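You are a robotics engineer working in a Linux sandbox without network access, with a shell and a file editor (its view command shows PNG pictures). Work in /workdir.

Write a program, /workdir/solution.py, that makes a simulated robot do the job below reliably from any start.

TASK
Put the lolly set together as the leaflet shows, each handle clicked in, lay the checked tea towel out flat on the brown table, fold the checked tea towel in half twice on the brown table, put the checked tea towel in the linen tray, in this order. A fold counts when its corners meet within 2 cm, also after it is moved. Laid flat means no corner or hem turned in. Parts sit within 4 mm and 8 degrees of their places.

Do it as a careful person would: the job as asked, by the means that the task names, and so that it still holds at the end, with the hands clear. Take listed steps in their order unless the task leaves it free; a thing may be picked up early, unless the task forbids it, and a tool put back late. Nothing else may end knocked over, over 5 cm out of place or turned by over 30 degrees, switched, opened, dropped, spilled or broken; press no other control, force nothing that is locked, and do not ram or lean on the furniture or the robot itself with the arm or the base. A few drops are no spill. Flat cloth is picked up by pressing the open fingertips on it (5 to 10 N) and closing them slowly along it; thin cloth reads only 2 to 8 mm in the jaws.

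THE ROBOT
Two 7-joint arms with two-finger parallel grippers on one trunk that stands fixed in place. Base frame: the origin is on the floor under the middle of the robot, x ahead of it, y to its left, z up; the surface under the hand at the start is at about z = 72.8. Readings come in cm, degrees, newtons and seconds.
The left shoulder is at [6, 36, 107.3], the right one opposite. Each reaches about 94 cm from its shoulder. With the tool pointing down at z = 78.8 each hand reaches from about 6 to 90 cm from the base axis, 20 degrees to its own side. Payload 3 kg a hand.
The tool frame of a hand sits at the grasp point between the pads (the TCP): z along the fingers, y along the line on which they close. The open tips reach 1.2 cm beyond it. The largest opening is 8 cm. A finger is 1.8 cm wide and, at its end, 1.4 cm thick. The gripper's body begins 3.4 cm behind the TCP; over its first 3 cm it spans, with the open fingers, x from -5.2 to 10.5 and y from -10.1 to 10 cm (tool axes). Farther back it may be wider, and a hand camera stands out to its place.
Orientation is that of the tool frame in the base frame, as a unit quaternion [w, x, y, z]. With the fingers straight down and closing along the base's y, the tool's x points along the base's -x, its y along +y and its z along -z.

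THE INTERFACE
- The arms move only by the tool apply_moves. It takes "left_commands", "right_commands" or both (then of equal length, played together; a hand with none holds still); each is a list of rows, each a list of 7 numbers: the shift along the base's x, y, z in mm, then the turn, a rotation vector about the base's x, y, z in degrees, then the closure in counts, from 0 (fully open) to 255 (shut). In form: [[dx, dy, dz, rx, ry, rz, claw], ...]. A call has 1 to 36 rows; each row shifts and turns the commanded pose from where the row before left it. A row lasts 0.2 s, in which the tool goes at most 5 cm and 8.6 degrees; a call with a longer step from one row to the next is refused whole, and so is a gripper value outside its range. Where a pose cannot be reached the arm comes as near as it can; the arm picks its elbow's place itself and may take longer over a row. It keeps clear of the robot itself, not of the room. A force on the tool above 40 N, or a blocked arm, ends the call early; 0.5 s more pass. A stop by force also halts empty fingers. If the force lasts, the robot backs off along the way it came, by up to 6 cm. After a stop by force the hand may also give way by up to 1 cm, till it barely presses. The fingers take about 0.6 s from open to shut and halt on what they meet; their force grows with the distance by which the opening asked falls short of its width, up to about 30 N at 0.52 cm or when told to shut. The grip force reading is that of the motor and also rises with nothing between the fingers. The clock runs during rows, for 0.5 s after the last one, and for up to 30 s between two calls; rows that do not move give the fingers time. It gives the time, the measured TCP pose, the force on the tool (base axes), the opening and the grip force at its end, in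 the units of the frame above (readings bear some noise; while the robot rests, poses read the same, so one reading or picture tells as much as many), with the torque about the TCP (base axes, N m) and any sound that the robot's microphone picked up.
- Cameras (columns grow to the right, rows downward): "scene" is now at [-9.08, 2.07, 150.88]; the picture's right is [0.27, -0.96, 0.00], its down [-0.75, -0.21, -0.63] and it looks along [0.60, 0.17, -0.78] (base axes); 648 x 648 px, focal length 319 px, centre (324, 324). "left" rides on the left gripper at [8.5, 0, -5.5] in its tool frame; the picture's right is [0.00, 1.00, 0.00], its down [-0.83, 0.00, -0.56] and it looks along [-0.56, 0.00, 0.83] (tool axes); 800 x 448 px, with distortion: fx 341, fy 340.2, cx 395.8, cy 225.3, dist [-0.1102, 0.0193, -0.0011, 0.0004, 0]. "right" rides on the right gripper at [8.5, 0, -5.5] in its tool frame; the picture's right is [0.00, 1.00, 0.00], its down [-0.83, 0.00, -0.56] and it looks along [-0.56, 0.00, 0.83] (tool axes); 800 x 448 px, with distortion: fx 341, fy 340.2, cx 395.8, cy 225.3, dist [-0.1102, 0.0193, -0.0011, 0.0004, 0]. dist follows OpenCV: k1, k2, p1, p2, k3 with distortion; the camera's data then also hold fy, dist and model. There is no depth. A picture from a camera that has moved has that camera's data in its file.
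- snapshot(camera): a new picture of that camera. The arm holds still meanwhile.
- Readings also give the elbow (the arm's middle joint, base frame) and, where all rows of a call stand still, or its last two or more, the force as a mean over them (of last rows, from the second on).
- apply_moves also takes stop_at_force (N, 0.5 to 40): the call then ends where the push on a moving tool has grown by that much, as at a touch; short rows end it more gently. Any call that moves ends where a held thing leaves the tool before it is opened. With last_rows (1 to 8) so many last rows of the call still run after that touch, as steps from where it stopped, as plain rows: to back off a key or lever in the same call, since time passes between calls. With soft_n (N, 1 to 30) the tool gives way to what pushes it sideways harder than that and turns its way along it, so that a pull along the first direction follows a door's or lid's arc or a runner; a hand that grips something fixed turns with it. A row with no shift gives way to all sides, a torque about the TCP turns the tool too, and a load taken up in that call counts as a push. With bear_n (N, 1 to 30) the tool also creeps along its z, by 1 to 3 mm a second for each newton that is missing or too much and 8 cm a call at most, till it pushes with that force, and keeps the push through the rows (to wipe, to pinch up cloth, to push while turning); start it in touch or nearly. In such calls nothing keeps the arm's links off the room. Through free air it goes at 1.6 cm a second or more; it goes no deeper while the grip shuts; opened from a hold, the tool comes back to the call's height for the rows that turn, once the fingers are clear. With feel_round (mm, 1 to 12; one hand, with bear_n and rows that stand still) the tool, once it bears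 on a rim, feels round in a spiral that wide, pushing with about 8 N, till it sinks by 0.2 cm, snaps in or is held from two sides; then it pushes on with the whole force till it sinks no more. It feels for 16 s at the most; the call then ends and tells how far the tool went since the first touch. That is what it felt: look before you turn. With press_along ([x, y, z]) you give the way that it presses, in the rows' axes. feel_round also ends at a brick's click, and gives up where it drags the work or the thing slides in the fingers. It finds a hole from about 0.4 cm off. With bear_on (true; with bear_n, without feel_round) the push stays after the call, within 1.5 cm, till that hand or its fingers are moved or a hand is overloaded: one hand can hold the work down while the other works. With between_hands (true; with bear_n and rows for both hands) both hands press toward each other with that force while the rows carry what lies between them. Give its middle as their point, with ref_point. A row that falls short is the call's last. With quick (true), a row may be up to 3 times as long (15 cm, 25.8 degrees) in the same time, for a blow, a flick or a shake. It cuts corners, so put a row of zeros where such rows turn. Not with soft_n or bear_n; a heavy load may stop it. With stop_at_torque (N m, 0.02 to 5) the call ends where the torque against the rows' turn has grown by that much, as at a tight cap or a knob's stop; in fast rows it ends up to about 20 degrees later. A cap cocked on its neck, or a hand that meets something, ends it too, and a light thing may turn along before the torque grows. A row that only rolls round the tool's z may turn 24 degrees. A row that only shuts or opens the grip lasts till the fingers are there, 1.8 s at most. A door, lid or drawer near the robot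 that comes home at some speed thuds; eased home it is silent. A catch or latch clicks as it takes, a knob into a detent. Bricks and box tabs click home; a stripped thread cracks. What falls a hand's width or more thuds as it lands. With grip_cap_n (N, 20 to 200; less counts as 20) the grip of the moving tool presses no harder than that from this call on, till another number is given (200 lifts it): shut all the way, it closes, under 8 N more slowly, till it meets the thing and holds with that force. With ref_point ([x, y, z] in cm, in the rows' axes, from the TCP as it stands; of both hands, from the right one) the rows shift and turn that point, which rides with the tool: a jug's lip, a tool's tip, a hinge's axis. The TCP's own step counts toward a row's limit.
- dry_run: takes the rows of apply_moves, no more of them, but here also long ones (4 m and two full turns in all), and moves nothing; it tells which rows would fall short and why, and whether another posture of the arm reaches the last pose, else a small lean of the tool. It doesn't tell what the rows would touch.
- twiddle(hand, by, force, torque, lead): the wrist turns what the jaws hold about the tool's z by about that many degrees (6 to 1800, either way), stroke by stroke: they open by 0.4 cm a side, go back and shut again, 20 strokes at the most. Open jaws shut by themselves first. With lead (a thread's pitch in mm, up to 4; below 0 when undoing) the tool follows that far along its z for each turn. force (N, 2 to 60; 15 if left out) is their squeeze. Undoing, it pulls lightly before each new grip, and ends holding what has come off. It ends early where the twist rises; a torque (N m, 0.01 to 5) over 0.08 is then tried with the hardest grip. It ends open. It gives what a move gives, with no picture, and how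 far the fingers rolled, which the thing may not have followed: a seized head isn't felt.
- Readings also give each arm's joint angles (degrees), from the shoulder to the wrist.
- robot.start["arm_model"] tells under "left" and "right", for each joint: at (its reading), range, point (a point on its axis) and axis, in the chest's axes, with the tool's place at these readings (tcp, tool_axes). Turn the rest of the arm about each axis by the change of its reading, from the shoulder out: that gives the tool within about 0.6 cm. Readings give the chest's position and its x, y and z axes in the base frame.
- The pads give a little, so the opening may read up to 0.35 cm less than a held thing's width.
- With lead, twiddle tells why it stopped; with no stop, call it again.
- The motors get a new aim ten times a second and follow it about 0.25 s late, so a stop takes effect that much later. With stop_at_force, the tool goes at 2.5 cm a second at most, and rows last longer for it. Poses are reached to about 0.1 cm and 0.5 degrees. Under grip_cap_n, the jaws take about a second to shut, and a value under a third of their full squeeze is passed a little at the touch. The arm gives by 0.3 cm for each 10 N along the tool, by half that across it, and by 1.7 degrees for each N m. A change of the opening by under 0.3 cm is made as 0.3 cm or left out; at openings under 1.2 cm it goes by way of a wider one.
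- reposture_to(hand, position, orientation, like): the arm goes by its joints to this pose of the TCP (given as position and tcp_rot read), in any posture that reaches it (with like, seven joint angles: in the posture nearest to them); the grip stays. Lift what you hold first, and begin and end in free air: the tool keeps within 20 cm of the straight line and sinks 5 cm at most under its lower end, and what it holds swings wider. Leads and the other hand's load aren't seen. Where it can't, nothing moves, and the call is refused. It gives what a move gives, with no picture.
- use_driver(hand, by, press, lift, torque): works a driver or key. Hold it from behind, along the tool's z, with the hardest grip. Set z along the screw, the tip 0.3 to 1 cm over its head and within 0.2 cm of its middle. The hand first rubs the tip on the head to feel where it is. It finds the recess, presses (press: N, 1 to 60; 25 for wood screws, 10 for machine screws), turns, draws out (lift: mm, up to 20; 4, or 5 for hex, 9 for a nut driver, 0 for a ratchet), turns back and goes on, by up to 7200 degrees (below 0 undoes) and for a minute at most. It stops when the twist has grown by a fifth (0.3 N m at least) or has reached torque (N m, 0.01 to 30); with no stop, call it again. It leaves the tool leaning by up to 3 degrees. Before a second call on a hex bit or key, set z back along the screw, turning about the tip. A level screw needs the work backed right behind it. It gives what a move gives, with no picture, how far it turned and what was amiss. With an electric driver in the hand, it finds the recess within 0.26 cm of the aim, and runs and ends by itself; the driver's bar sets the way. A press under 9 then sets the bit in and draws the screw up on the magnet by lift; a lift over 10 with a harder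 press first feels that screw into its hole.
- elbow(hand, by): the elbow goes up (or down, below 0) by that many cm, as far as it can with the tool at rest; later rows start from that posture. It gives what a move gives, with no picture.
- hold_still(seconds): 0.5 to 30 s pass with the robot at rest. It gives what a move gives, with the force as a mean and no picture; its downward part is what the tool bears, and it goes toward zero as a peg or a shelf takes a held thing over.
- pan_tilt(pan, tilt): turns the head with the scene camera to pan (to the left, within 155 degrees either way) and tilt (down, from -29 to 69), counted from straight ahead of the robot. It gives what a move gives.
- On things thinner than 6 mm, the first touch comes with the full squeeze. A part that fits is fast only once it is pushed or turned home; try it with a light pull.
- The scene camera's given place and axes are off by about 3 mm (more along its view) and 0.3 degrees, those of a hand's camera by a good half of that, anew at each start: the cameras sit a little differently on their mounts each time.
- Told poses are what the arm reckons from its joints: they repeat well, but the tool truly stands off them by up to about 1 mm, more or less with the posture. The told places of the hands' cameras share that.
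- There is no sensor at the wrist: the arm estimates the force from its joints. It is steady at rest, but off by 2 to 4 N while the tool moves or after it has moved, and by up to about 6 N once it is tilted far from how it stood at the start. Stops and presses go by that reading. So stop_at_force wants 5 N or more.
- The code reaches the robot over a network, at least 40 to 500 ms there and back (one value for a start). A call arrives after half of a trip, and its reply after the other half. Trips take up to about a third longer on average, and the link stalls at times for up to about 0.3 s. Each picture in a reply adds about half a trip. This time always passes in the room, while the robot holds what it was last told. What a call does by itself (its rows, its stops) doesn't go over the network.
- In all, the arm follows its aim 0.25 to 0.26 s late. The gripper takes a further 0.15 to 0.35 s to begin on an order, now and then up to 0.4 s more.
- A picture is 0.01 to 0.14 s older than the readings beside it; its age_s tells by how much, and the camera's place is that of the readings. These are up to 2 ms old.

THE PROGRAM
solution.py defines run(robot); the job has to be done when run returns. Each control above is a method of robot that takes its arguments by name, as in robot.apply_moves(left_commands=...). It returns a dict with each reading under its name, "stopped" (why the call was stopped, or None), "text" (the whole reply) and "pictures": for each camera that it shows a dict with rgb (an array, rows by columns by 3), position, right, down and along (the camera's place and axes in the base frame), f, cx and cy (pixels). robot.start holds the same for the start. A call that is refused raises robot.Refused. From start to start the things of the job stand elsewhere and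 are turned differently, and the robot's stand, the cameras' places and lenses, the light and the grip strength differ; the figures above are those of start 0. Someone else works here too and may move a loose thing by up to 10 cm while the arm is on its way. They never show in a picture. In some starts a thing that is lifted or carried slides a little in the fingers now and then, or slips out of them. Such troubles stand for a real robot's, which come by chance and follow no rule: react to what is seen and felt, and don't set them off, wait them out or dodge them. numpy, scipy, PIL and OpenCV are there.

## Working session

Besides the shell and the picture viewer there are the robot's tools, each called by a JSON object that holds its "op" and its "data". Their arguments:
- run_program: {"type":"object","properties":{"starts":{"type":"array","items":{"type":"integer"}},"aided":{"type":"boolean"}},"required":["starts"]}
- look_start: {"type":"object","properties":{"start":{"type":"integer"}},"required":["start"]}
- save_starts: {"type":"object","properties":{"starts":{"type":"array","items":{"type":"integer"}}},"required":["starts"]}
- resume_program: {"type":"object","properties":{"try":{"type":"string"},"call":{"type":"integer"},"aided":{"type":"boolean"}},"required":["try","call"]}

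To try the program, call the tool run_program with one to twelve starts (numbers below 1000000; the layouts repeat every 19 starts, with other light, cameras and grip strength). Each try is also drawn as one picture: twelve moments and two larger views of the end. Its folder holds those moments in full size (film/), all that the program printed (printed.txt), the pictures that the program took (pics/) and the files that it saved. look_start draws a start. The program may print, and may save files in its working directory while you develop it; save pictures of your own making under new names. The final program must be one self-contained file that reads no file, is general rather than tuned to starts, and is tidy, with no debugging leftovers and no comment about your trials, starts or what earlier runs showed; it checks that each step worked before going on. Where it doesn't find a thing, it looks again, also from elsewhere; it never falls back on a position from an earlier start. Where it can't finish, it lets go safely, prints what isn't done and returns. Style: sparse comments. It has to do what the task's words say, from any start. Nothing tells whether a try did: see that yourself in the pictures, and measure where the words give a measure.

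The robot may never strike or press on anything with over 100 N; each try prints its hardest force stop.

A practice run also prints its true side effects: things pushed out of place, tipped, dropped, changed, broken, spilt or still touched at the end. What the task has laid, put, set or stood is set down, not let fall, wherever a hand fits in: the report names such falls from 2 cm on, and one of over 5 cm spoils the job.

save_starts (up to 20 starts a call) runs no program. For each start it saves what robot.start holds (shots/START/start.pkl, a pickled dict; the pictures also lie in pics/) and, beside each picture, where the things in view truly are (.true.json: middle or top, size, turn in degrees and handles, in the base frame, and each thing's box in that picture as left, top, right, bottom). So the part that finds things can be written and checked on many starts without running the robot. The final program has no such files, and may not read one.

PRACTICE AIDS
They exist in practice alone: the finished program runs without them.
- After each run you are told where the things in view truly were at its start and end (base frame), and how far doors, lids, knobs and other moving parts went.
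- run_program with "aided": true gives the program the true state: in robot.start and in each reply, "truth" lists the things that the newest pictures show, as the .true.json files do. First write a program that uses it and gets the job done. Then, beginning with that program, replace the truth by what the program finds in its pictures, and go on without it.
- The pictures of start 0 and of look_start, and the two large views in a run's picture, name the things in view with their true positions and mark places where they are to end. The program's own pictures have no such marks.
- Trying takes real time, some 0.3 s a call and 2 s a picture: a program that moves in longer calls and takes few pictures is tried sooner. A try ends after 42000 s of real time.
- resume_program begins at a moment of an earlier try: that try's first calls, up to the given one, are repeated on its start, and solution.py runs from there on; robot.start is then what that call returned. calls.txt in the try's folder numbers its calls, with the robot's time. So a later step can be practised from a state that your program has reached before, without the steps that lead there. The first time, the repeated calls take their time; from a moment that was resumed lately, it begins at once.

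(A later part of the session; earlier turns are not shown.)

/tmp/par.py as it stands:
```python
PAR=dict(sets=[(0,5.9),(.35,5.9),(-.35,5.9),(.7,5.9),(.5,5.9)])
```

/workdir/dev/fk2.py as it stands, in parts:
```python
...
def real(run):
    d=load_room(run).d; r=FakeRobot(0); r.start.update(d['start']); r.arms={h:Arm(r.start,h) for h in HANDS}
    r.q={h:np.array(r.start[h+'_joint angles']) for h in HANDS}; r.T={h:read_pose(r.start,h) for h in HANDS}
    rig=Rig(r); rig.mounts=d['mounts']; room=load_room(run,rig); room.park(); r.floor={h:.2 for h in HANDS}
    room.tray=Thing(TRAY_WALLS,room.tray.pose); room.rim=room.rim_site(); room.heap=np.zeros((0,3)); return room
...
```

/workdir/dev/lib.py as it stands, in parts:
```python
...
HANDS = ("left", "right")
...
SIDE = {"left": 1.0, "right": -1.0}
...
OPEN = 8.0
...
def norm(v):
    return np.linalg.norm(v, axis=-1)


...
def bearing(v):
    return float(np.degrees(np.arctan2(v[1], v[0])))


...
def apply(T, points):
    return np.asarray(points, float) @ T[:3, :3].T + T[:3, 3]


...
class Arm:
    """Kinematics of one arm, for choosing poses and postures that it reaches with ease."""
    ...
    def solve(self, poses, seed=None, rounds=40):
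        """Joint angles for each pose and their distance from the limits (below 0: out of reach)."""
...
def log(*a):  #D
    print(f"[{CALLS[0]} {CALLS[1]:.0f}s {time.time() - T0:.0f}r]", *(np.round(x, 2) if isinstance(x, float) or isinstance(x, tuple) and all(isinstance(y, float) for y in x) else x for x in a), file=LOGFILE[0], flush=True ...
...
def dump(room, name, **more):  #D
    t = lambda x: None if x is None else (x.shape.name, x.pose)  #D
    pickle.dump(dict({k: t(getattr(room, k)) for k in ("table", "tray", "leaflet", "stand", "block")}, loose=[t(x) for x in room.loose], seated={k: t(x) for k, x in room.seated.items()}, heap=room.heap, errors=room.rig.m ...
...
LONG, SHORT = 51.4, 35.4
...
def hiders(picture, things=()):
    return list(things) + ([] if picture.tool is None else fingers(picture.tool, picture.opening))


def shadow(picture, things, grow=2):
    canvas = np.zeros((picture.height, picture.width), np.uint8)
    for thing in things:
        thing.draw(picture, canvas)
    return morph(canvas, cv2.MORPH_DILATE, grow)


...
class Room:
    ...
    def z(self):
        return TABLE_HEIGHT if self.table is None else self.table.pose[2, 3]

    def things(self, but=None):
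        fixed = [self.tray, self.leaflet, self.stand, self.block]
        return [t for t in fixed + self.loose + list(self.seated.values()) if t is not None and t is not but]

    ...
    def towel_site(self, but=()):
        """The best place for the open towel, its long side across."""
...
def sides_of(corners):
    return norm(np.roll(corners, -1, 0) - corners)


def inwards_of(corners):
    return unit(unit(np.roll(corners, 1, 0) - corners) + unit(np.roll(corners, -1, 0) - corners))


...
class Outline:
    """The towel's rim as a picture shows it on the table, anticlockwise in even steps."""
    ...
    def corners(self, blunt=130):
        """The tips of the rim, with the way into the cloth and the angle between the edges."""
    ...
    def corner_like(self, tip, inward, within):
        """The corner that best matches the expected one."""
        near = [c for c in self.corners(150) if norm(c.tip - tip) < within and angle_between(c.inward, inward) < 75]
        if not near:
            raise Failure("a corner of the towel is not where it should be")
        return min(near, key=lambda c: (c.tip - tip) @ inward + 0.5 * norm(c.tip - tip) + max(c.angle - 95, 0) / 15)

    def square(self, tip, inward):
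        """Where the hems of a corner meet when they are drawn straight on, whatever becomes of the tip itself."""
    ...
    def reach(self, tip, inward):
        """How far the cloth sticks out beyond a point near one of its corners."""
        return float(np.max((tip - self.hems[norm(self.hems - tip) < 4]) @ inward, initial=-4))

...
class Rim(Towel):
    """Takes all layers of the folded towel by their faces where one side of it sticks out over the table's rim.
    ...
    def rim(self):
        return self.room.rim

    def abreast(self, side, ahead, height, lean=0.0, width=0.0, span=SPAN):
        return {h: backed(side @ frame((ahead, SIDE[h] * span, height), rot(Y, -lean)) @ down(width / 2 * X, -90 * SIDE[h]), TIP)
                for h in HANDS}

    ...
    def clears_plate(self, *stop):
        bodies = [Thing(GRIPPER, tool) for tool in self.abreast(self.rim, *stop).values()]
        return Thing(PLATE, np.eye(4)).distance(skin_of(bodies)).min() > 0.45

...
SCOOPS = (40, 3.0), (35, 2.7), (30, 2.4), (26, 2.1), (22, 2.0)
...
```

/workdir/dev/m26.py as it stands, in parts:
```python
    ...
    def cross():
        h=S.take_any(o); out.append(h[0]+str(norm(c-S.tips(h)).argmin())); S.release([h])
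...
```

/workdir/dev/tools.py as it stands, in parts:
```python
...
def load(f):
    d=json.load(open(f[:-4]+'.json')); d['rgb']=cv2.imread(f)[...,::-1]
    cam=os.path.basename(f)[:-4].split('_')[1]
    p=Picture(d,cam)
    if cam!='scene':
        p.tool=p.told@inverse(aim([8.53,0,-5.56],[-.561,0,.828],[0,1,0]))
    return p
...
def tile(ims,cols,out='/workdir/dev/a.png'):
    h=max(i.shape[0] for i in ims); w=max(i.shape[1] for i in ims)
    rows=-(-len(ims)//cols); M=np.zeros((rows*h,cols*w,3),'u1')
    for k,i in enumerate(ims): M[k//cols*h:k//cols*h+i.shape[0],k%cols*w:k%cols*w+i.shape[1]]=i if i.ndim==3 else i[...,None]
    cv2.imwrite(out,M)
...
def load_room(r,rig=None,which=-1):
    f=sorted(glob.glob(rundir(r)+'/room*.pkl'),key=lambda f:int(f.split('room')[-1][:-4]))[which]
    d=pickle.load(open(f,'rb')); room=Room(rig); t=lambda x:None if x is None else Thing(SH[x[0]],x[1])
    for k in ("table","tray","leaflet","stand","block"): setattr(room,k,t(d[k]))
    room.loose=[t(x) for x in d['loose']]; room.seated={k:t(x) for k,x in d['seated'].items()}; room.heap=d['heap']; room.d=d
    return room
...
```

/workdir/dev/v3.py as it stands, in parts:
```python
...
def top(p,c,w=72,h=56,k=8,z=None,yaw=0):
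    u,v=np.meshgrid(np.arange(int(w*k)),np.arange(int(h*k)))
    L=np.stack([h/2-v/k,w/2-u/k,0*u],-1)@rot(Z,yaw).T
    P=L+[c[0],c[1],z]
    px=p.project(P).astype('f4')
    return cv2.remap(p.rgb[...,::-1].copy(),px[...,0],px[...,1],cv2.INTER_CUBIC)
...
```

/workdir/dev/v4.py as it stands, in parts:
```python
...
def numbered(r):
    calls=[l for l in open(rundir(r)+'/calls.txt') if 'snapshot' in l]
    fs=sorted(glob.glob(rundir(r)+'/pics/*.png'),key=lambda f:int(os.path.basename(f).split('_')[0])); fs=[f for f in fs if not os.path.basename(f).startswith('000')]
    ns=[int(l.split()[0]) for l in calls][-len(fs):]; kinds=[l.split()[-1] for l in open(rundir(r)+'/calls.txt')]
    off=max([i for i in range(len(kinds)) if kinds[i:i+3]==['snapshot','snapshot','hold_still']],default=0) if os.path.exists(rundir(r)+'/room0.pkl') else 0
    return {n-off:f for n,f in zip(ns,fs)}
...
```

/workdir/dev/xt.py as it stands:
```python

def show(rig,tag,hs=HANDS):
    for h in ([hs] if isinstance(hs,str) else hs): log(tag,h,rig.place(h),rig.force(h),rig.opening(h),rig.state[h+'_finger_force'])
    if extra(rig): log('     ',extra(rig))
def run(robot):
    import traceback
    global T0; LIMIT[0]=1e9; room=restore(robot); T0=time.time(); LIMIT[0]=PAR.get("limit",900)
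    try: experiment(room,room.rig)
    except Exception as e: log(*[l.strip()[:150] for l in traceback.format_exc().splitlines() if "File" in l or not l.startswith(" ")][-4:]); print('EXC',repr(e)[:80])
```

```bash
cd /workdir/dev; cat > t16.py <<'E'
# corner patches of all flat inspections, with the truth -> corners.pkl
import sys; sys.argv=['x']
from v4 import *
P=lambda s,n:np.array([[float(v) for v in t.split(',')] for t in re.findall(r'(?<![\(\d,.-])'+','.join([r'-?\d+\.\d']*n)+r'(?![,\d\)])',s)])
out=[]
for f in sorted(glob.glob('/workdir/runs/11[0-9]_start*/log.txt')):
    r=f[14:-8]; num=None
    for l in open(f):
        if '] measured' not in l: continue
        M=P(l.split('sides')[0],2); T=P(l.split('|')[1].split('tcp')[0],3)
        if len(T)<4: continue
        s=sides_of(np.c_[M,np.zeros(4)])
        if np.abs(s-[LONG,SHORT]*2).max()>2.2: continue
        if num is None:
            num=numbered(r); room=load_room(r)
            room.rig=type("R",(),dict(arms={h:Arm(room.d["start"],h) for h in HANDS},mounts=room.d["mounts"])); site=room.towel_site()
            room.hidden=lambda p:shadow(p,hiders(p,room.things(room.tray)),3)
        n=int(l[1:].split()[0]); ps=[p for p in (load(num[k]) for k in num if n-6<=k<=n) if p.camera!='scene']
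        T=T[[np.argmin(np.linalg.norm(T[:,:2]-m,axis=1)) for m in M]]
        C=apply(site,np.c_[M,np.zeros(4)]); I=inwards_of(C)
        for p in ps:
            try: o=Outline(room,p)
            except Failure: continue
            for k in np.argsort(norm(C-p.eye))[:2]:
                try: q=o.square(o.corner_like(C[k],I[k],6.0).tip,I[k])
                except Failure: continue
                loc=(o.hems-q)@np.column_stack([I[k],np.cross(Z,I[k])]); rim=(o.points-q)@np.column_stack([I[k],np.cross(Z,I[k])])
                out.append(dict(r=r,n=n,k=k,d=norm(T[k,:2]-M[k]),z=T[k,2],lack=-o.reach(q,I[k]),hems=loc[norm(loc)<13],rim=rim[norm(rim)<13],s=s,
                                im=top(p,q+3*I[k],9,9,k=16,z=room.z+.2,yaw=bearing(I[k])),eye=(p.eye-q)@np.column_stack([I[k],np.cross(Z,I[k]),Z])))
pickle.dump(out,open('corners.pkl','wb')); print(len(out))
E
time python3 t16.py; cat > t17.py <<'E'
import sys; A=sys.argv[1:]; sys.argv=['x']
from v4 import *
D=pickle.load(open('corners.pkl','rb'))
def blunt(c):
    r=c['rim']; r=r[norm(r)<6]; t=r[:,0].min(); 
    w=lambda d:np.ptp(r[r[:,0]<t+d,1])/2-d
    return max(w(d) for d in (0.5,1.0,1.5))
for c in D: c['b']=blunt(c)
for lo,hi in ((0,.6),(.6,1.0),(1.0,1.5),(1.5,2.0),(2.0,9)):
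    S=[c for c in D if lo<=c['d']<hi]
    print(lo,hi,len(S),'lack',np.round(np.percentile([c['lack'] for c in S],[0,10,50,90,97,100]),2),'blunt',np.round(np.percentile([c['b'] for c in S],[0,10,50,90,97,100]),2))
S=[c for c in D if c['d']>=1.3 and c['lack']<1.25]; S=sorted(S,key=lambda c:c['lack'])[:36]+sorted([c for c in D if c['d']<.9],key=lambda c:-c['lack'])[:12]
ims=[]
for c in S:
    im=cv2.convertScaleAbs(c['im'],alpha=200/np.percentile(c['im'],98)); cv2.putText(im,'d%.1f z%.1f'%(c['d'],c['z']),(2,126),0,.4,(0,255,255)); cv2.putText(im,'l%.1f b%.1f k%d %s'%(c['lack'],c['b'],c['k'],c['r'][9:]),(2,140),0,.4,(0,255,255)); ims.append(im)
tile(ims,12)
E
python3 t17.py
```

```text
240
0 0.6 134 lack [-0.51 -0.09  0.19  0.57  0.69  0.72] blunt [-0.14  0.01  0.22  0.44  0.53  0.69]
0.6 1.0 47 lack [-1.26 -0.06  0.51  0.83  0.9   0.94] blunt [-0.16  0.03  0.21  0.49  0.59  0.62]
1.0 1.5 12 lack [-0.03  0.27  0.69  0.84  0.93  0.97] blunt [0.05 0.11 0.28 0.47 0.49 0.5 ]
1.5 2.0 14 lack [-0.21 -0.    0.8   1.31  1.35  1.38] blunt [0.14 0.3  1.08 1.25 1.49 1.63]
2.0 9 33 lack [-0.07  0.31  1.32  2.1   2.84  2.94] blunt [0.1  0.35 1.21 1.76 2.13 2.13]
real	0m19.320s
user	0m18.930s
sys	0m0.320s
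```

View /workdir/dev/a.png

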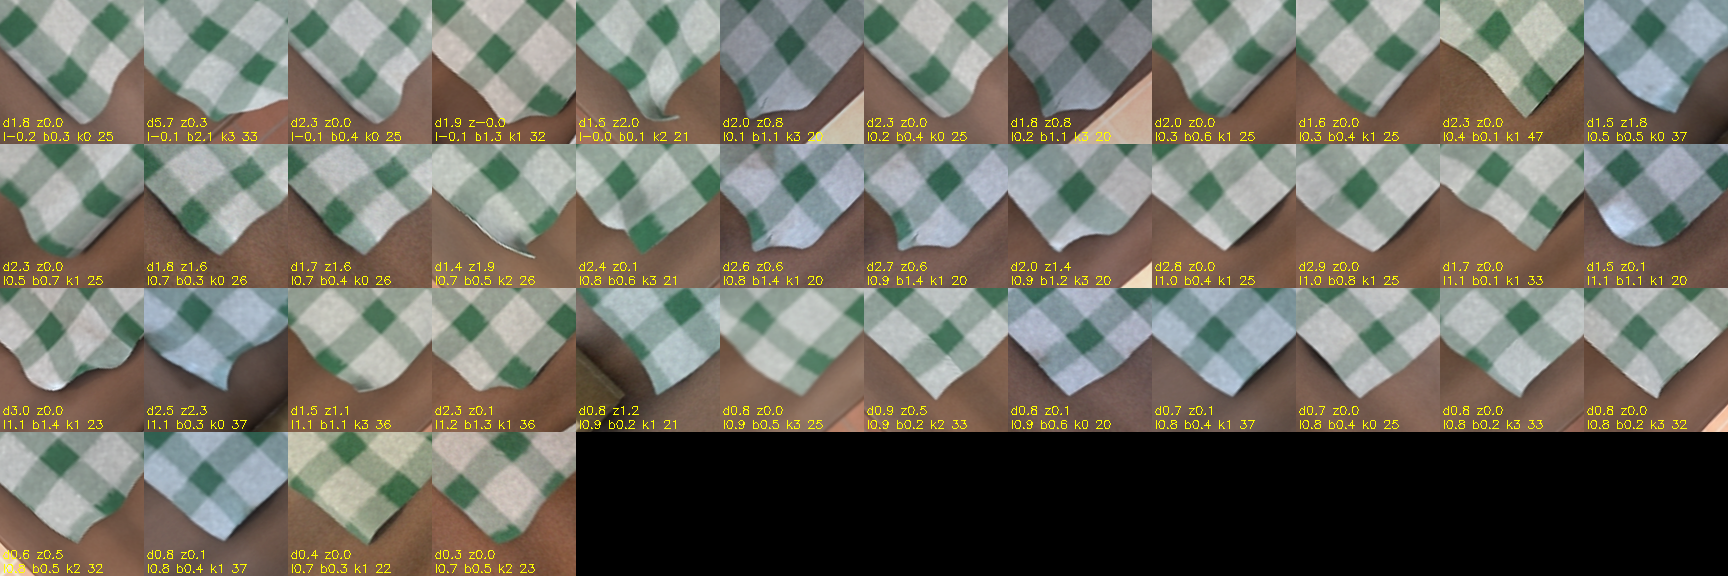

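```bash
cd /workdir/dev; sed -i 's/out.append(dict(r=r,/out.append(dict(T=T[k],q=q,I=I[k],r=r,/' t16.py; python3 t16.py; cat > t18.py <<'E'
import sys; A=sys.argv[1:]; sys.argv=['x']
from v4 import *
np.set_printoptions(precision=1,suppress=True,linewidth=200,sign=' ',floatmode='fixed')
D=pickle.load(open('corners.pkl','rb')); G={}
for c in D: G.setdefault((c['r'],c['n']),{})[c['k']]=c
rows=[]
for (r,n),g in G.items():
    if len(g)<4: continue
    tips=[];b=[]
    for k in range(4):
        c=g[k]; m=c['rim']; m=m[norm(m)<6]; t=m[np.argmin(m[:,0])]
        tips.append(c['q']+t[0]*c['I']+t[1]*np.cross(Z,c['I'])); b.append(max(np.ptp(m[m[:,0]<t[0]+d,1])/2-d for d in (.5,1,1.5)))
    T=np.array([g[k]['T'] for k in range(4)]); z=T[:,2].copy(); T[:,2]=0
    s=sides_of(np.array(tips))-[LONG,SHORT]*2; st=sides_of(T)-[LONG,SHORT]*2
    if max(b)<.85: rows.append((s.min(),f"{r[:3]}/{r[9:]} c{n} seen {s} true {st} z {z.max():.1f} b {max(b):.1f} lack {max(g[k]['lack'] for k in g):.1f} d {max(g[k]['d'] for k in g):.1f}".replace('0.','.')))
for _,t in sorted(rows,reverse=True): print(t)
print(len(G))
E
python3 t18.py; grep -n "^LONG\|^RIDGE\|NIP\b.*=\|^HALF\|^CORNERS" ../src/*.py | head
```

```text
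240
114/38 c812 seen [ .0 -.4 -.4 -.5] true [-.5 -.4 -.5 -.7] z 1.1 b .3 lack .6 d 1.2
114/21 c604 seen [ .1 -.7  .5 -.5] true [-.4 -.4 -.3 -.3] z 1.3 b .4 lack .4 d .8
114/25 c808 seen [-.7 -.6  .7 -.7] true [-.8 -.7  .0 -.7] z 1.1 b .4 lack .7 d .7
111/31 c470 seen [-.9 -.5  .5 -.5] true [-.6  .0  .1 -.4] z .5 b .4 lack .6 d .5
114/25 c828 seen [-.6 -.9  .5 -.5] true [-.8 -.8  .0 -.4] z 1.1 b .3 lack .7 d .6
111/22 c430 seen [-1.0 -.9 -.2 -.7] true [-.5 -.3 -.8 -.5] z 1.5 b .3 lack .7 d .9
114/47 c742 seen [ .1 -.3 -.4 -1.1] true [-.1 -.1 -.6 -.3] z .4 b .6 lack .6 d .4
111/24 c452 seen [-1.1 -.3 -.2 -.7] true [-.8  .0 -.4 -.5] z .5 b .2 lack .5 d .7
114/21 c586 seen [ .3 -1.2  .3 -.7] true [-.4 -.9 -.7 -.3] z 1.5 b .4 lack .5 d 1.2
111/34 c503 seen [-1.3 -.7 -1.2 -.3] true [-.6 -.3 -.7  .2] z .3 b .6 lack .6 d .6
111/24 c652 seen [-1.4 -.9  .1 -.6] true [-1.0 -.6 -1.3 -.4] z 1.6 b .4 lack .5 d .9
114/38 c616 seen [-1.5 -.3 -.4 -.6] true [-1.5 -.3 -1.5 -.6] z 1.3 b .3 lack .8 d 1.1
114/38 c634 seen [-1.6 -.3  .0 -.5] true [-1.5 -.1 -1.2 -.6] z 1.2 b .3 lack .7 d 1.1
114/26 c782 seen [-.4 -.8  1.3 -1.7] true [-1.3 -.6 -1.1 -1.0] z 1.6 b .4 lack .7 d 1.8
114/26 c763 seen [-.1 -1.7  .8 -1.6] true [-1.2 -1.2 -1.6 -1.0] z 1.9 b .5 lack .7 d 1.7
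114/37 c788 seen [ .2 -.6 -.7 -1.8] true [-1.2 -.2 -.7 -1.8] z 1.8 b .5 lack .8 d 1.5
114/47 c395 seen [-1.8 -.9  .1 -.4] true [-3.6 -.6 -.2  .0] z .7 b .4 lack 1.5 d 3.2
114/23 c620 seen [-1.9 -.9 -.3 -1.0] true [-.9  .0 -.4 -.3] z .2 b .5 lack .7 d .8
114/21 c428 seen [-1.9 -.4  .0 -.7] true [-1.5 -.3 -.7 -.5] z 1.0 b .4 lack .6 d .8
114/47 c447 seen [-2.0 -1.0 -.2 -.2] true [-3.8 -1.0 -.2  .1] z .6 b .8 lack 1.4 d 3.6
111/31 c439 seen [-.4 -2.0  .5 -.4] true [ .1 -1.4 -.4  .0] z 1.0 b .4 lack .6 d .4
111/25 c599 seen [ .4 -2.2 -.8 -2.0] true [-.5 -4.1 -.5 -3.9] z .4 b .6 lack .9 d 2.3
114/25 c604 seen [-2.4 -.6 -.3  .1] true [-4.3 -.8 -.1  .2] z .3 b .8 lack 1.0 d 2.9
114/21 c554 seen [ .8 -1.8 -2.4 -1.4] true [-.2 -2.4 -5.0 -.7] z 2.0 b .6 lack .9 d 2.4
111/33 c561 seen [-1.6 -1.2 -2.5 -1.1] true [-.9 -.5 -1.5 -.4] z .5 b .4 lack .9 d .9
114/37 c738 seen [ .8 -1.2 -1.5 -2.6] true [-1.1 -.8 -1.9 -2.6] z 2.3 b .4 lack 1.1 d 2.5
111/25 c538 seen [ .6 -2.6 -1.8 -1.8] true [-1.2 -4.1 -1.4 -3.3] z .3 b .7 lack 1.0 d 2.3
114/47 c413 seen [-2.7 -1.5  .4 -.1] true [-4.4 -.9  .0  .2] z .7 b .2 lack .4 d 2.3
114/25 c534 seen [-2.7 -1.1 -.2  .4] true [-4.6 -1.4 -.1  .4] z .1 b .5 lack 1.0 d 2.8
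111/33 c531 seen [-1.7 -.9 -2.8 -.6] true [-1.0 -.1 -2.1 -.2] z .4 b .4 lack .7 d 1.0
111/25 c697 seen [ .4 -1.9  .1 -2.8] true [-.6 -3.4  .0 -4.2] z .6 b .4 lack .4 d 2.3
114/23 c455 seen [-3.0 -.2 -.2 -.7] true [-1.7  .3  .2  .0] z .0 b .3 lack .5 d .9
114/23 c437 seen [-3.2 -.7  .0 -.7] true [-2.0 -.0  .2  .0] z .0 b .3 lack .8 d 1.0
111/33 c501 seen [-3.8 -1.2 -2.3 -1.0] true [-3.2 -.4 -1.4 -.3] z .6 b .4 lack 1.1 d 1.7
63
../src/12_models.py:26:LONG, SHORT = 51.4, 35.4
../src/12_models.py:28:CORNERS = np.array([(1, 1, 0), (1, -1, 0), (-1, -1, 0), (-1, 1, 0)]) * [SHORT / 2, LONG / 2, 0]
../src/12_models.py:33:HALF = np.sign(CORNERS) * [LONG / 4, SHORT / 2, 0] + (2.5 - LONG / 4) * X
../src/12_models.py:34:HALF_DROP = 23.5
../src/12_models.py:35:RIDGE, NIP = 5.9, 1.6  # The opening with which a ridge is pinched up, and how far inside a hem.
```

```bash
cd /workdir; cat > dev/t19.py <<'E'
import re,sys,glob,numpy as np
rows=[]
for run in sys.argv[1:]:
  for f in sorted(glob.glob(f'/workdir/runs/{run}_start*/log.txt')):
    op={};seq='';st=None;ang={}
    for l in open(f):
        w=l.split('] ',1)[1].split() if '] ' in l else ['']
        if not w: continue
        if w[0]=='corner': ang[w[1]]=int(w[w.index('angle')+1])
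        if w[0]=='pinch' and w[2]=='w': op[w[1]]=(float(w[-1].strip('[]')),ang[w[1]],float(w[3].strip('[]'))); seq+=w[1][0]; last=w[1]
        if w[0]=='TROUBLE': seq=''; st=None
        if w[0]=='stretch': st=float(w[3])
        if w[0]=='flaps': sl=w[1]; ops=dict(op)
        if w[0]=='taut' and st is not None:
            k='left' if last=='right' else 'right'
            rows.append((float(w[1]),f"{f[14:17]}/{f[23:-8]} {l.split()[0][1:]} {seq} pull {st} slant {sl} kept {op[k]} rel {ops[last][0]} new {op[last]} endpull {l.split()[-1].strip('[]')}".replace(', ',' '))); st=None; seq=''
for t,r in sorted(rows)[:26]: print(t,r)
R=[r for t,r in rows if t>47.5]
print(len(R),np.percentile([float(r.split('pull ')[1].split()[0]) for r in R],[0,10,50,90,100]),np.percentile([float(r.split('kept (')[1].split()[0]) for r in R],[0,10,50,90,100]))
print([r.split()[2] for r in R])
E
python3 dev/t19.py 111 114
```

```text
41.36 111/33 452 lrlll pull 2.6 slant 42 kept (0.23 94 6.4) rel 0.25 new (0.47 118 8.0) endpull 5.6
41.58 114/37 471 rll pull 1.14 slant 44 kept (0.47 113 7.4) rel 0.21 new (0.19 97 6.8) endpull 5.1
42.73 111/17 411 rll pull 0.75 slant 41 kept (0.3 91 5.0) rel 0.23 new (0.19 101 7.2) endpull 4.9
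42.8 114/21 376 rll pull 7.62 slant 40 kept (0.37 89 7.6) rel 0.32 new (0.19 97 6.8) endpull 6.5
43.87 114/26 370 rll pull 2.52 slant 39 kept (0.4 99 7.8) rel 0.23 new (0.22 95 6.8) endpull 6.7
43.91 114/27 358 rll pull 2.84 slant 38 kept (0.35 92 6.6) rel 0.3 new (0.2 99 7.0) endpull 7.8
43.96 114/36 384 rll pull -0.12 slant 38 kept (0.32 89 5.0) rel 0.29 new (0.19 97 7.0) endpull 4.8
43.99 114/26 565 rlr pull 0.16 slant -41 kept (0.29 116 7.4) rel 0.18 new (0.22 98 6.6) endpull 5.8
44.03 114/20 382 rll pull 3.25 slant 37 kept (0.46 94 6.6) rel 0.42 new (0.19 98 6.8) endpull 4.8
45.09 114/23 862 rlrr pull 1.03 slant -34 kept (0.18 123 8.0) rel 0.18 new (0.37 113 8.0) endpull 8.8
45.2 114/36 488 rlr pull -1.0 slant -39 kept (0.38 104 7.0) rel 0.19 new (0.22 96 6.6) endpull 5.2
45.29 114/37 977 rlll pull 0.5 slant 35 kept (0.19 63 6.2) rel 0.29 new (0.27 120 8.0) endpull 5.5
46.37 114/36 639 lrll pull -0.52 slant 36 kept (0.38 101 6.6) rel 0.22 new (0.16 101 7.0) endpull 8.6
46.42 114/49 712 rlrlrlrlr pull 2.16 slant -32 kept (0.38 78 6.0) rel 0.18 new (0.19 94 6.4) endpull 7.3
48.72 111/33 654 lrlr pull 1.17 slant -37 kept (0.4 135 8.0) rel 0.16 new (0.2 99 7.0) endpull 4.1
48.75 114/32 527 rlr pull 0.71 slant -34 kept (0.19 98 6.8) rel 0.19 new (0.23 105 7.4) endpull 7.5
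48.75 114/32 694 rrll pull 0.76 slant 32 kept (0.23 95 7.2) rel 0.19 new (0.23 98 6.6) endpull 4.6
48.77 111/24 406 lrl pull 1.15 slant 36 kept (0.26 79 5.2) rel 0.41 new (0.15 96 6.8) endpull 3.9
48.78 114/25 661 lrl pull -0.24 slant 41 kept (0.24 101 7.2) rel 0.22 new (0.18 101 6.8) endpull 7.1
48.8 114/37 718 rlrll pull 5.24 slant 37 kept (0.3 98 6.4) rel 0.32 new (0.19 97 6.6) endpull 6.4
48.82 111/25 399 rlrl pull 1.0 slant 28 kept (0.29 90 5.6) rel 0.36 new (0.21 97 6.6) endpull 2.9
48.83 114/26 712 lrr pull 1.95 slant -18 kept (0.2 92 6.4) rel 0.25 new (0.36 127 8.0) endpull 6.9
48.85 114/36 904 rll pull -1.67 slant 35 kept (0.26 112 8.0) rel 0.26 new (0.22 95 6.6) endpull 0.2
48.87 114/47 542 rlllr pull -0.28 slant -40 kept (0.31 100 8.0) rel 0.29 new (0.18 99 7.0) endpull 4.7
48.92 111/48 541 rlrr pull 1.49 slant -34 kept (0.22 89 5.6) rel 0.23 new (0.16 97 6.8) endpull 2.4
48.92 111/49 604 rll pull 1.95 slant 33 kept (0.19 97 6.6) rel 0.22 new (0.28 100 6.8) endpull 
40 [-1.67   0.379  1.255  4.112  6.   ] [0.17 0.19 0.27 0.38 0.88]
['rll', 'lrl', 'lrlrrlr', 'rlrl', 'rll', 'rlrr', 'rlr', 'lrlr', 'lrl', 'rlrr', 'lrr', 'rll', 'rlr', 'lrll', 'lrlrl', 'lrlrr', 'rlr', 'lrll', 'lrll', 'rlrll', 'lrl', 'lrlr', 'lrr', 'rlr', 'rlrll', 'rlr', 'rrll', 'lrll', 'rll', 'rlrll', 'rlrll', 'lrlrll', 'lrlrlr', 'lrl', 'rlllr', 'lrll', 'lllrlrr', 'lrll', 'rll', 'rll']
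```

```bash
cd /workdir; for s in 20 23 25 32 36 37; do grep -n -B24 "TROUBLE a hand did not" runs/114_start$s/log.txt | grep -E "\] |row|short|reach|joint angles|_position" | grep -v "^\S*chest" | tail -7 | sed 's/^[0-9]*.//' | cut -c1-210; echo; done
```

```text
[842 2009s 4801r] clock: 2008.7
left_position: [35.1, 12.56, 74.43]
left_joint angles: [2.3, 26.5, 33.4, 153.0, -137.0, 39.1, 66.1]
right_position: [30.62, -17.97, 77.83]
right_joint angles: [-51.1, -58.6, 114.9, 173.8, -30.2, -32.5, 25.7]
right hand out of reach, approached as far as the arm can: row 1 (row 1: the arm would meet the robot's body; short by 2.2 cm and 0.0 degrees)
[843 2009s 4802r] TROUBLE a hand did not get to its goal -27.2,-9.4,0.2 6.4,-9.7,0.9 8.7,-10.0,0.1 -26.9,-9.1,0.2 0.52 tcp

[662 1663s 3718r] clock: 1663.0
left_position: [40.02, 10.31, 74.36]
left_joint angles: [2.6, 30.2, 31.7, 146.7, -142.9, 41.1, 64.2]
right_position: [33.42, -20.01, 77.64]
right_joint angles: [-55.7, -61.4, 120.0, 173.3, -18.1, -32.6, 19.9]
right hand out of reach, approached as far as the arm can: row 1 (row 1: the arm would meet the robot's body; short by 3.3 cm and 0.0 degrees)
[663 1663s 3719r] TROUBLE a hand did not get to its goal -30.6,-18.3,-0.3 4.6,-22.3,0.3 4.8,-22.1,0.0 -30.7,-18.1,-0.5 0.51 tcp

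[672 1518s 3679r] clock: 1518.2
left_position: [28.77, 39.84, 78.35]
left_joint angles: [124.5, -8.7, -157.3, 171.7, -89.8, 3.6, 28.0]
left hand out of reach, approached as far as the arm can: row 1 (row 1: joint 4 at its end (1 is at the shoulder); short by 1.5 cm and 0.0 degrees)
right_position: [41.76, -5.59, 79.86]
right_joint angles: [14.5, 21.2, 22.1, 141.5, -22.3, 20.3, -4.6]
[673 1518s 3680r] TROUBLE a hand did not get to its goal 13.3,24.5,0.0 -19.7,23.9,0.0 -17.7,-24.3,3.1 9.4,-27.0,0.4 0.91 tcp

[864 2002s 5176r] stretch 42 57.37 1.42 False
[869 2011s 5208r] clock: 2011.3
left_position: [30.82, 32.25, 109.44]
left_joint angles: [9.1, -59.1, -0.8, 162.0, -0.5, 77.2, -74.8]
right_position: [65.23, -12.09, 105.74]
right_joint angles: [-14.5, 40.3, 58.0, 79.0, -40.1, 96.8, -107.8]
[870 2011s 5209r] TROUBLE a hand did not get to its goal 24.6,-28.2,8.6 21.7,-21.8,0.6 3.8,-24.5,32.2 11.0,-33.9,3.0 0.13 tcp [-25.6  23.4  35. ] [  3.5 -24.8  31.4]

[904 2276s 5881r]    taut 48.85 [-3.4 -2.  -2.5 -2.5 -2.2 -1.3 -2.4 -1.9  0.2]
[914 2292s 5954r] clock: 2292.3
left_position: [65.36, 43.89, 113.74]
left_joint angles: [-5.3, 7.0, -2.2, 99.7, -0.2, 73.6, -44.1]
right_position: [83.48, -2.61, 109.71]
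right_joint angles: [21.3, 45.7, 3.5, 54.7, -2.7, 54.6, -184.6]
[915 2292s 5956r] TROUBLE a hand did not get to its goal 10.9,24.1,43.0 21.2,29.3,13.0 16.5,15.5,1.4 22.6,24.1,0.9 0.08 tcp [10.8 24.2 40.3] [ 22.  -24.4  36.4]

[830 2016s 4749r] clock: 2016.2
left_position: [41.89, 10.41, 74.67]
left_joint angles: [9.4, 28.7, 24.7, 143.9, -141.8, 37.2, 65.9]
right_position: [35.99, -20.05, 77.89]
right_joint angles: [-68.8, -52.0, 129.1, 171.4, 4.3, -32.4, -7.3]
right hand out of reach, approached as far as the arm can: row 1 (row 1: joint 4, 6 at its end (1 is at the shoulder); short by 2.0 cm and 1.0 degrees)
[831 2016s 4750r] TROUBLE a hand did not get to its goal -27.1,-0.9,-1.2 5.8,-3.8,0.1 7.2,-5.9,1.0 -27.8,-1.4,0.3 0.51 tcp
```

```bash
cd /workdir; sed -n '/^class Arm/,/^class Picture/p' src/00_core.py | head -125; python3 -c "
import pickle,glob
d=pickle.load(open(sorted(glob.glob('runs/114_start20/room*.pkl'))[-1],'rb'))
m=d['start']['arm_model']
for h in m: print(h,[j['range'] for j in (m[h]['joints'] if 'joints' in m[h] else [])] if isinstance(m[h],dict) else '')
"; grep -h -E "dry|under |felt" runs/114_start{20,23,26,37,47}/log.txt | cut -c1-60; sed -n '/    def go(/,/    def home/p' src/18_room.py
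```

```text
class Arm:
    """Kinematics of one arm, for choosing poses and postures that it reaches with ease."""

    def __init__(self, start, hand):
        model = start["arm_model"][hand]
        chest = frame(start["chest position"], np.array(start["chest axes"]).T)
        self.zero = np.array(model["at"], float)
        self.low, self.high = np.array(model["range"], float).T
        self.points = apply(chest, model["point"])
        self.axes = unit(np.array(model["axis"]) @ chest[:3, :3].T)
        self.tool = read_pose(start, hand)
        self.shoulder = self.points[0]
        self.rest = self.zero * [0, 0, 0, 1, 0, 1, 0]
        self.skews = np.array([np.cross(np.eye(3), a) for a in self.axes])

    def forward(self, joints):
        turns = np.radians(np.atleast_2d(joints) - self.zero)
        R, p = np.tile(np.eye(3), (len(turns), 1, 1)), np.zeros((len(turns), 3))
        points, axes = [], []
        for turn, point, axis, K in zip(turns.T[..., None, None], self.points, self.axes, self.skews):
            points.append(R @ point + p)
            axes.append(R @ axis)
            R = R @ (np.eye(3) + np.sin(turn) * K + (1 - np.cos(turn)) * (K @ K))
            p = points[-1] - R @ point
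        return R @ self.tool[:3, 3] + p, R @ self.tool[:3, :3], np.stack(points, 1), np.stack(axes, 1)

    def tool_at(self, joints):
        p, R, _, _ = self.forward(joints)
        return frame(p[0], R[0])

    def balls(self, joints):
        """Centres of balls of ARM_RADIUS that cover the arm down to the wrist."""
        _, tool, points, axes = self.forward(joints)
        shoulder, elbow, wrist, flange = (points[:, k] for k in (1, 3, 5, 6))
        lines = ((shoulder, elbow, 4), (elbow, wrist, 6), (wrist - 3 * axes[:, 5], wrist + 3 * axes[:, 5], 2),
                 (flange - 12 * tool[..., 2], flange - 8 * tool[..., 2], 2))
        return np.concatenate([np.linspace(a, b, n, axis=1) for a, b, n in lines], 1)

    def housings(self, joints):
        """Centres of further balls, for what sticks out sideways at the shoulder and the elbow."""
        _, _, (points,), (axes,) = self.forward(joints)
        return [points[k] + side * reach * axes[k] for k, reach in ((1, 7.5), (3, 5.5)) for side in (1, -1)]

    def span(self, points):
        return norm((points - self.shoulder)[..., :2])

    def roll_room(self, joints):
        return min(joints[6] - self.low[6], self.high[6] - joints[6])

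    def path(self, first, last, start, goal, shares):
        """Poses from `start` to `goal` while the joints turn evenly from `first` to `last`."""
        poses = [frame(p, R) for p, R in zip(*self.forward(first + shares[:, None] * (last - first))[:2])]
        errors = inverse(poses[0]) @ start, inverse(poses[-1]) @ goal
        return [pose @ blend(*errors, share) for pose, share in zip(poses, shares)]

    def solve(self, poses, seed=None, rounds=40):
        """Joint angles for each pose and their distance from the limits (below 0: out of reach)."""
        poses = np.asarray(poses).reshape(-1, 4, 4)
        if seed is None:
            q = np.tile(self.rest, (len(poses), 1))
            out = poses[:, :3, 3] - self.shoulder
            q[:, 0] = np.degrees(np.arctan2(out[:, 1], out[:, 0])) * np.sign(self.axes[0, 2])
            _, R, _, axes = self.forward(q)
            quat = Rotation.from_matrix(poses[:, :3, :3] @ R.transpose(0, 2, 1)).as_quat()
            roll = 2 * np.degrees(np.arctan2((quat[:, :3] * axes[:, 6]).sum(1), quat[:, 3]))
            middle = (self.low[6] + self.high[6]) / 2
            q[:, 6] = middle + wrap(roll - middle)
        else:
            q = np.broadcast_to(seed, (len(poses), 7)).astype(float)
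        for k in range(rounds + 1):
            p, R, points, axes = self.forward(q)
            turn = Rotation.from_matrix(poses[:, :3, :3] @ R.transpose(0, 2, 1)).as_rotvec()
            error = np.hstack([(poses[:, :3, 3] - p) / 40, turn])
            if k == rounds:
                break
            J = np.concatenate([np.cross(axes, p[:, None] - points) / 40, axes], 2).transpose(0, 2, 1)
            ease = (self.rest - q) * [0, 0, 0.3, 0, 0.03, 0, 0]
            ease += 0.5 * (np.maximum(self.low + 25 - q, 0) - np.maximum(q - self.high + 25, 0))
            ease = np.radians(ease)[..., None] * (k < rounds - 6)
            step = ease + J.transpose(0, 2, 1) @ np.linalg.solve(
                J @ J.transpose(0, 2, 1) + 0.002 * np.eye(6), error[..., None] - J @ ease)
            step = np.degrees(step[..., 0])
            q = np.clip(q + step / np.maximum(np.abs(step).max(1, keepdims=True) / 20, 1), self.low, self.high)
        slack = np.minimum(q - self.low, self.high - q)
        slack[:, 3] = np.minimum(slack[:, 3], q[:, 3] - 30)
        return q, np.where(norm(error) < 0.004, slack.min(1), -1.0 - 100 * norm(error))


def read_pose(reply, hand):
    w, x, y, z = reply[hand + "_tcp_rot"]
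    return frame(reply[hand + "_position"], Rotation.from_quat([x, y, z, w]).as_matrix())


left []
right []
[333 659s 944r] felt -0.49 -0.27 [31.03 -2.54 72.85]
[164 344s 462r]   felt plug [ 0.14 -0.05 -0.03] the right to
[201 425s 582r]   felt plug [ 0.07  0.12 -0.06] the right to
[334 747s 1057r] felt 0.31 0.47 [34.43 -4.4  73.88]
[323 677s 1115r] felt 1.22 1.43 [39.39 -4.52 72.54]
[824 2003s 4857r] under 40 40 9.9,-10.7,0.1 -24.8,-8.7,1.6 -
[881 2122s 5109r] under 40 40 -25.7,-8.6,-0.2 -24.5,-8.9,2.0
[425 890s 1317r] felt -0.28 -0.2 [37.4  -4.46 72.94]
[294 597s 862r] felt 0.34 0.31 [41.05 -0.34 73.56]
[784 1876s 4637r] under 40 40 -25.4,10.6,-1.5 9.3,12.7,0.1 9
[841 1990s 4925r] under 40 40 -24.5,10.4,0.9 -23.0,11.1,-0.1
    def go(self, goals, **options):
        if not all(self.rig.is_at(h, goal, 0.05) for h, goal in goals.items()):
            stopped = self.rig.move_both(goals, **options)
            if not stopped and not all(self.rig.is_at(h, goal, 0.3) for h, goal in goals.items()):
                stopped = self.rig.move_both(goals)
            for hand, goal in goals.items():
                if not stopped and not self.rig.is_at(hand, goal) and min(goal[2, 3], self.rig.place(hand)[2]) > self.z + 25:
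                    self.rig.reposture(hand, goal)
            self.check(stopped, goals)

    def check(self, stopped, goals):
        if stopped:
            raise Failure(f"a move was stopped: {stopped}")
        if not all(self.rig.is_at(h, goal, 0.6) for h, goal in goals.items()):
            log(self.rig.state["text"])  #D
            raise Failure("a hand did not get to its goal")

    def home(self, hand):
```

```bash
cd /workdir/dev; cat fk2.py | head -70; cat par.sh bx.sh; python3 -c "
import pickle,glob
d=pickle.load(open(sorted(glob.glob('../runs/114_start20/room*.pkl'))[-1],'rb'))
m=d['start']['arm_model']
for h in m: print(h,m[h]['range'])
"; sed -n '836,846p' ../runs/114_start20/calls.txt; grep -h -B14 "TROUBLE a hand did not" ../runs/114_start23/log.txt ../runs/111_start{24,34}/log.txt | grep -E "joint angles|out of reach" | cut -c1-170
```

```text
from fake import *
lib.LOGFILE[0]=open('/dev/null','w')
lib.tell=lib.true=lib.errs=lambda *a:None; lib.PAR={}
class O:
    def __init__(s,*a): pass
    def corner_like(s,tip,inward,w): return Corner(tip,inward,90)
    def span(s,c,d): return c.tip+d*c.inward,5
    def square(s,t,i): return t
    def reach(s,t,i): return 0
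lib.Outline=O
def pr(s,h,g,*a): s.move(h,g); return False
Rig.probe=pr
lib.locate_tray=lambda room:room.park()
def take(s,hand,part,grasp,joints):
    s.room.travel({hand:backed(s.pick_pose(part,grasp),10)},{hand:joints}); s.rig.move(hand,s.pick_pose(part,grasp)); s.room.carried[hand]=part.shape,inverse(part.pose)@s.rig.pose(hand)
Assembly.take=take
def ready(st,shift=(0,0,0)):
    room=fake_room(st); room.loose=[]; rig=room.rig; rig.robot.floor={h:.2 for h in HANDS}
    for t in [room.table]+room.things(): t.pose=shifted(t.pose,np.array(shift,float))
    A=Assembly(room); room.seated={k:Thing(s,A.seat(k)) for k,(s,_) in enumerate(SEATS)}
    for _ in range(3):
        if not A.make_room(): break
        room.park()
    room.tray=Thing(TRAY_WALLS,room.tray.pose); room.rim=room.rim_site(); room.heap=np.zeros((0,3))
    return room
def real(run):
    d=load_room(run).d; r=FakeRobot(0); r.start.update(d['start']); r.arms={h:Arm(r.start,h) for h in HANDS}
    r.q={h:np.array(r.start[h+'_joint angles']) for h in HANDS}; r.T={h:read_pose(r.start,h) for h in HANDS}
    rig=Rig(r); rig.mounts=d['mounts']; room=load_room(run,rig); room.park(); r.floor={h:.2 for h in HANDS}
    room.tray=Thing(TRAY_WALLS,room.tray.pose); room.rim=room.rim_site(); room.heap=np.zeros((0,3)); return room
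FakeRobot.dry_run=lambda s,**k:dict(text='every row is in reach')
O.bound=lambda s,t,*w:t
#!/bin/bash
export OMP_NUM_THREADS=1; cd /workdir/dev
timeout 550 python3 $1 0 1 2 3 4 5 6 7 8 9 > /tmp/o1 2>&1 &
timeout 550 python3 $1 10 11 12 13 14 15 16 17 18 > /tmp/o2 2>&1; wait; cat /tmp/o1 /tmp/o2 | cut -c1-260
#!/bin/bash
# bx.sh xfile "params"
cd /workdir/dev; echo "PAR=dict($2)" > /tmp/par.py; ./build.sh /tmp/ctx.py /tmp/par.py dev/xt.py dev/$1.py >/dev/null
left [[-164.0, 164.0], [-99.0, 99.0], [-164.0, 164.0], [6.0, 174.0], [-164.0, 164.0], [-33.0, 179.0], [-209.0, 119.0]]
right [[-164.0, 164.0], [-99.0, 99.0], [-164.0, 164.0], [6.0, 174.0], [-164.0, 164.0], [-33.0, 179.0], [-209.0, 119.0]]
836 1995.8 s reposture_to
837 1999.3 s apply_moves
838 1999.5 s dry_run
839 2005.8 s apply_moves
840 2007.0 s apply_moves
841 2007.8 s apply_moves
842 2008.7 s apply_moves
843 2008.8 s snapshot
844 2012.1 s apply_moves
845 2013.1 s apply_moves
846 2016.1 s reposture_to
right_joint angles: [-55.6, -61.8, 119.8, 173.1, -19.3, -32.5, 21.1]
right hand out of reach, approached as far as the arm can: row 1 (row 1: the arm would meet the robot's body; short by 3.2 cm and 0.0 degrees)
right_joint angles: [-55.7, -61.4, 120.0, 173.3, -18.1, -32.6, 19.9]
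right hand out of reach, approached as far as the arm can: row 1 (row 1: the arm would meet the robot's body; short by 3.3 cm and 0.0 degrees)
right_joint angles: [-60.8, -56.3, 124.9, 173.0, -5.7, -32.5, 5.8]
right hand out of reach, approached as far as the arm can: row 3 (row 3: the arm would meet the robot's body; short by 0.5 cm and 0.0 degrees)
right_joint angles: [28.3, -18.5, -1.3, 162.3, -54.3, 22.8, -1.8]
```

```bash
cd /workdir/dev; cat > m32.py <<'E'
from fk2 import *
np.set_printoptions(precision=0,suppress=True,linewidth=200)
for run in ('114_start20','114_start23','114_start37','114_start47','106_start28'):
    room=real(run); R=Rim(room); print(run,room.rim[:3,3],round(bearing(room.rim[:3,0])))
    lean,dip=([s for s in SCOOPS[:-1] if R.clears_plate(-0.45,-s[1],s[0],OPEN,15.5)]+[SCOOPS[-1]])[0]
    way=[(12,25,10),(10,22,lean,OPEN),(4,8,lean,OPEN),(-.45,-dip,lean,OPEN,15.5),(10,SHORT)]
    for h in HANDS:
        arm=room.rig.arms[h]; T=[R.abreast(R.rim,*s)[h] for s in way]
        q,s=arm.solve(T); print(' ',h[0],lean,'plain',' '.join(str(x[[2,4,5]]) for x in q),s)
        seed=arm.solve(T[0])[0][0]; seed[[2,4,5]]=25*SIDE[h],-130*SIDE[h],35; seed[6]-=130*SIDE[h]*np.sign(arm.axes[4]@arm.axes[6])*-1
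        q,s=arm.solve(T,seed); print('      round',' '.join(str(x[[2,4,5]]) for x in q),s,q[1],seed[6])
E
python3 m32.py
```

```text
114_start20 [31. -3. 73.] -9
  l 40 plain [ 0. -8. 36.] [  1. -82.  16.] [   1. -120.   24.] [123. -22. -33.] [-0.  0. 63.] [ 31.  26.  25. -34.  43.]
      round [-0. -8. 36.] [  1. -82.  16.] [   0. -120.   24.] [   1. -142.   37.] [-1. -0. 63.] [31. 26. 25. 22. 43.] [ 34.  -8.   1. 148. -82.  16.  12.] 76.27220549630421
  r 40 plain [  0. -11.  38.] [  2. -73.  26.] [   0. -106.   31.] [  -1. -126.   41.] [-0.  0. 65.] [18. 12. 13. 14. 31.]
      round [-98. 144. -33.] [ 93. 143. -24.] [122. 141.  -6.] [-41. 138.  14.] [ 1.  1. 65.] [-41.   9.  23.  18.  31.] [ -42.  -21.   93.  140.  143.  -24. -175.] -170.32744515813653
114_start23 [34. -4. 74.] -13
  l 40 plain [ 0. -7. 39.] [  0. -78.  14.] [   1. -121.   20.] [   4. -145.   33.] [ 0. -0. 65.] [40. 33. 32. 19. 53.]
      round [-0. -7. 39.] [  0. -78.  14.] [   1. -121.   20.] [   3. -145.   32.] [-0. -0. 65.] [40. 33. 32. 19. 53.] [ 33.  -2.   0. 141. -78.  14.   4.] 70.97772643445512
  r 40 plain [  0. -10.  39.] [  2. -71.  25.] [   0. -105.   30.] [  -1. -126.   40.] [ 0. -0. 66.] [21. 14. 14. 14. 34.]
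      round [-98. 144. -33.] [ 92. 143. -25.] [120. 141.  -7.] [-43. 136.  16.] [ 1.  1. 66.] [-46.   8.  23.  20.  34.] [ -48.  -20.   92.  138.  143.  -25. -178.] -171.80447050044663
114_start37 [37. -4. 73.] -11
  l 40 plain [-0. -7. 38.] [ -0. -79.  13.] [   1. -122.   19.] [   3. -146.   32.] [-0.  0. 65.] [44. 37. 36. 18. 56.]
      round [ 0. -7. 38.] [ -0. -79.  13.] [   1. -122.   19.] [   4. -146.   32.] [-0.  0. 65.] [44. 37. 36. 18. 56.] [ 32.   2.  -0. 137. -79.  13.   5.] 70.38192752370597
  r 40 plain [  0. -10.  37.] [  2. -76.  22.] [  -0. -111.   28.] [  -0. -132.   39.] [-0.  0. 64.] [25. 19. 19. 19. 37.]
      round [ 1. -9. 37.] [102. 148. -22.] [-59. 128.   0.] [-45. 139.  21.] [ 1.  0. 64.] [25. 11. 28. 19. 37.] [ -62.  -22.  102.  133.  148.  -22. -186.] -175.1867396525791
114_start47 [41. -0. 74.] -1
  l 40 plain [ 0. -8. 39.] [  0. -77.  16.] [   0. -116.   21.] [   2. -140.   33.] [-0.  0. 65.] [41. 34. 33. 24. 53.]
      round [-0. -8. 39.] [  0. -77.  16.] [   0. -116.   21.] [   2. -140.   33.] [-0. -0. 65.] [41. 34. 33. 24. 53.] [ 26.  -1.   0. 140. -77.  16.   6.] 74.84145533605019
  r 40 plain [ 0. -8. 38.] [  0. -77.  17.] [   0. -116.   22.] [   1. -140.   33.] [-0.  0. 65.] [39. 32. 32. 24. 52.]
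      round [ 0. -8. 38.] [ -2. 113. -30.] [-58. 133.   2.] [-53. 144.  25.] [ 0.  0. 65.] [39.  3. 31. 19. 52.] [  48.   12.   -2.  125.  113.  -30. -166.] -184.2866417003948
106_start28 [26. -0. 72.] -1
  l 22 plain [  0. -10.  37.] [  1. -33.  24.] [ -0. -90.  13.] [   3. -134.   20.] [-0.  0. 64.] [18. 15. 17. 20. 31.]
      round [ -0. -11.  37.] [  1. -33.  24.] [ -0. -90.  13.] [   3. -134.   20.] [  75. -154.  -33.] [  18.   15.   17.   20. -101.] [ 37. -18.   1. 159. -33.  24. -24.] 87.43411819759521
  r 22 plain [  0. -11.  37.] [  1. -33.  25.] [ -0. -90.  13.] [   2. -133.   20.] [ 0. -0. 64.] [17. 14. 16. 19. 30.]
      round [-97. 144. -33.] [  5. 149. -33.] [ -2. 100. -20.] [-43. 141.  13.] [ 1.  1. 64.] [-39.  -6.  13.  22.  30.] [  46.    4.    5.  131.  149.  -33. -194.] -171.21970903383456
```

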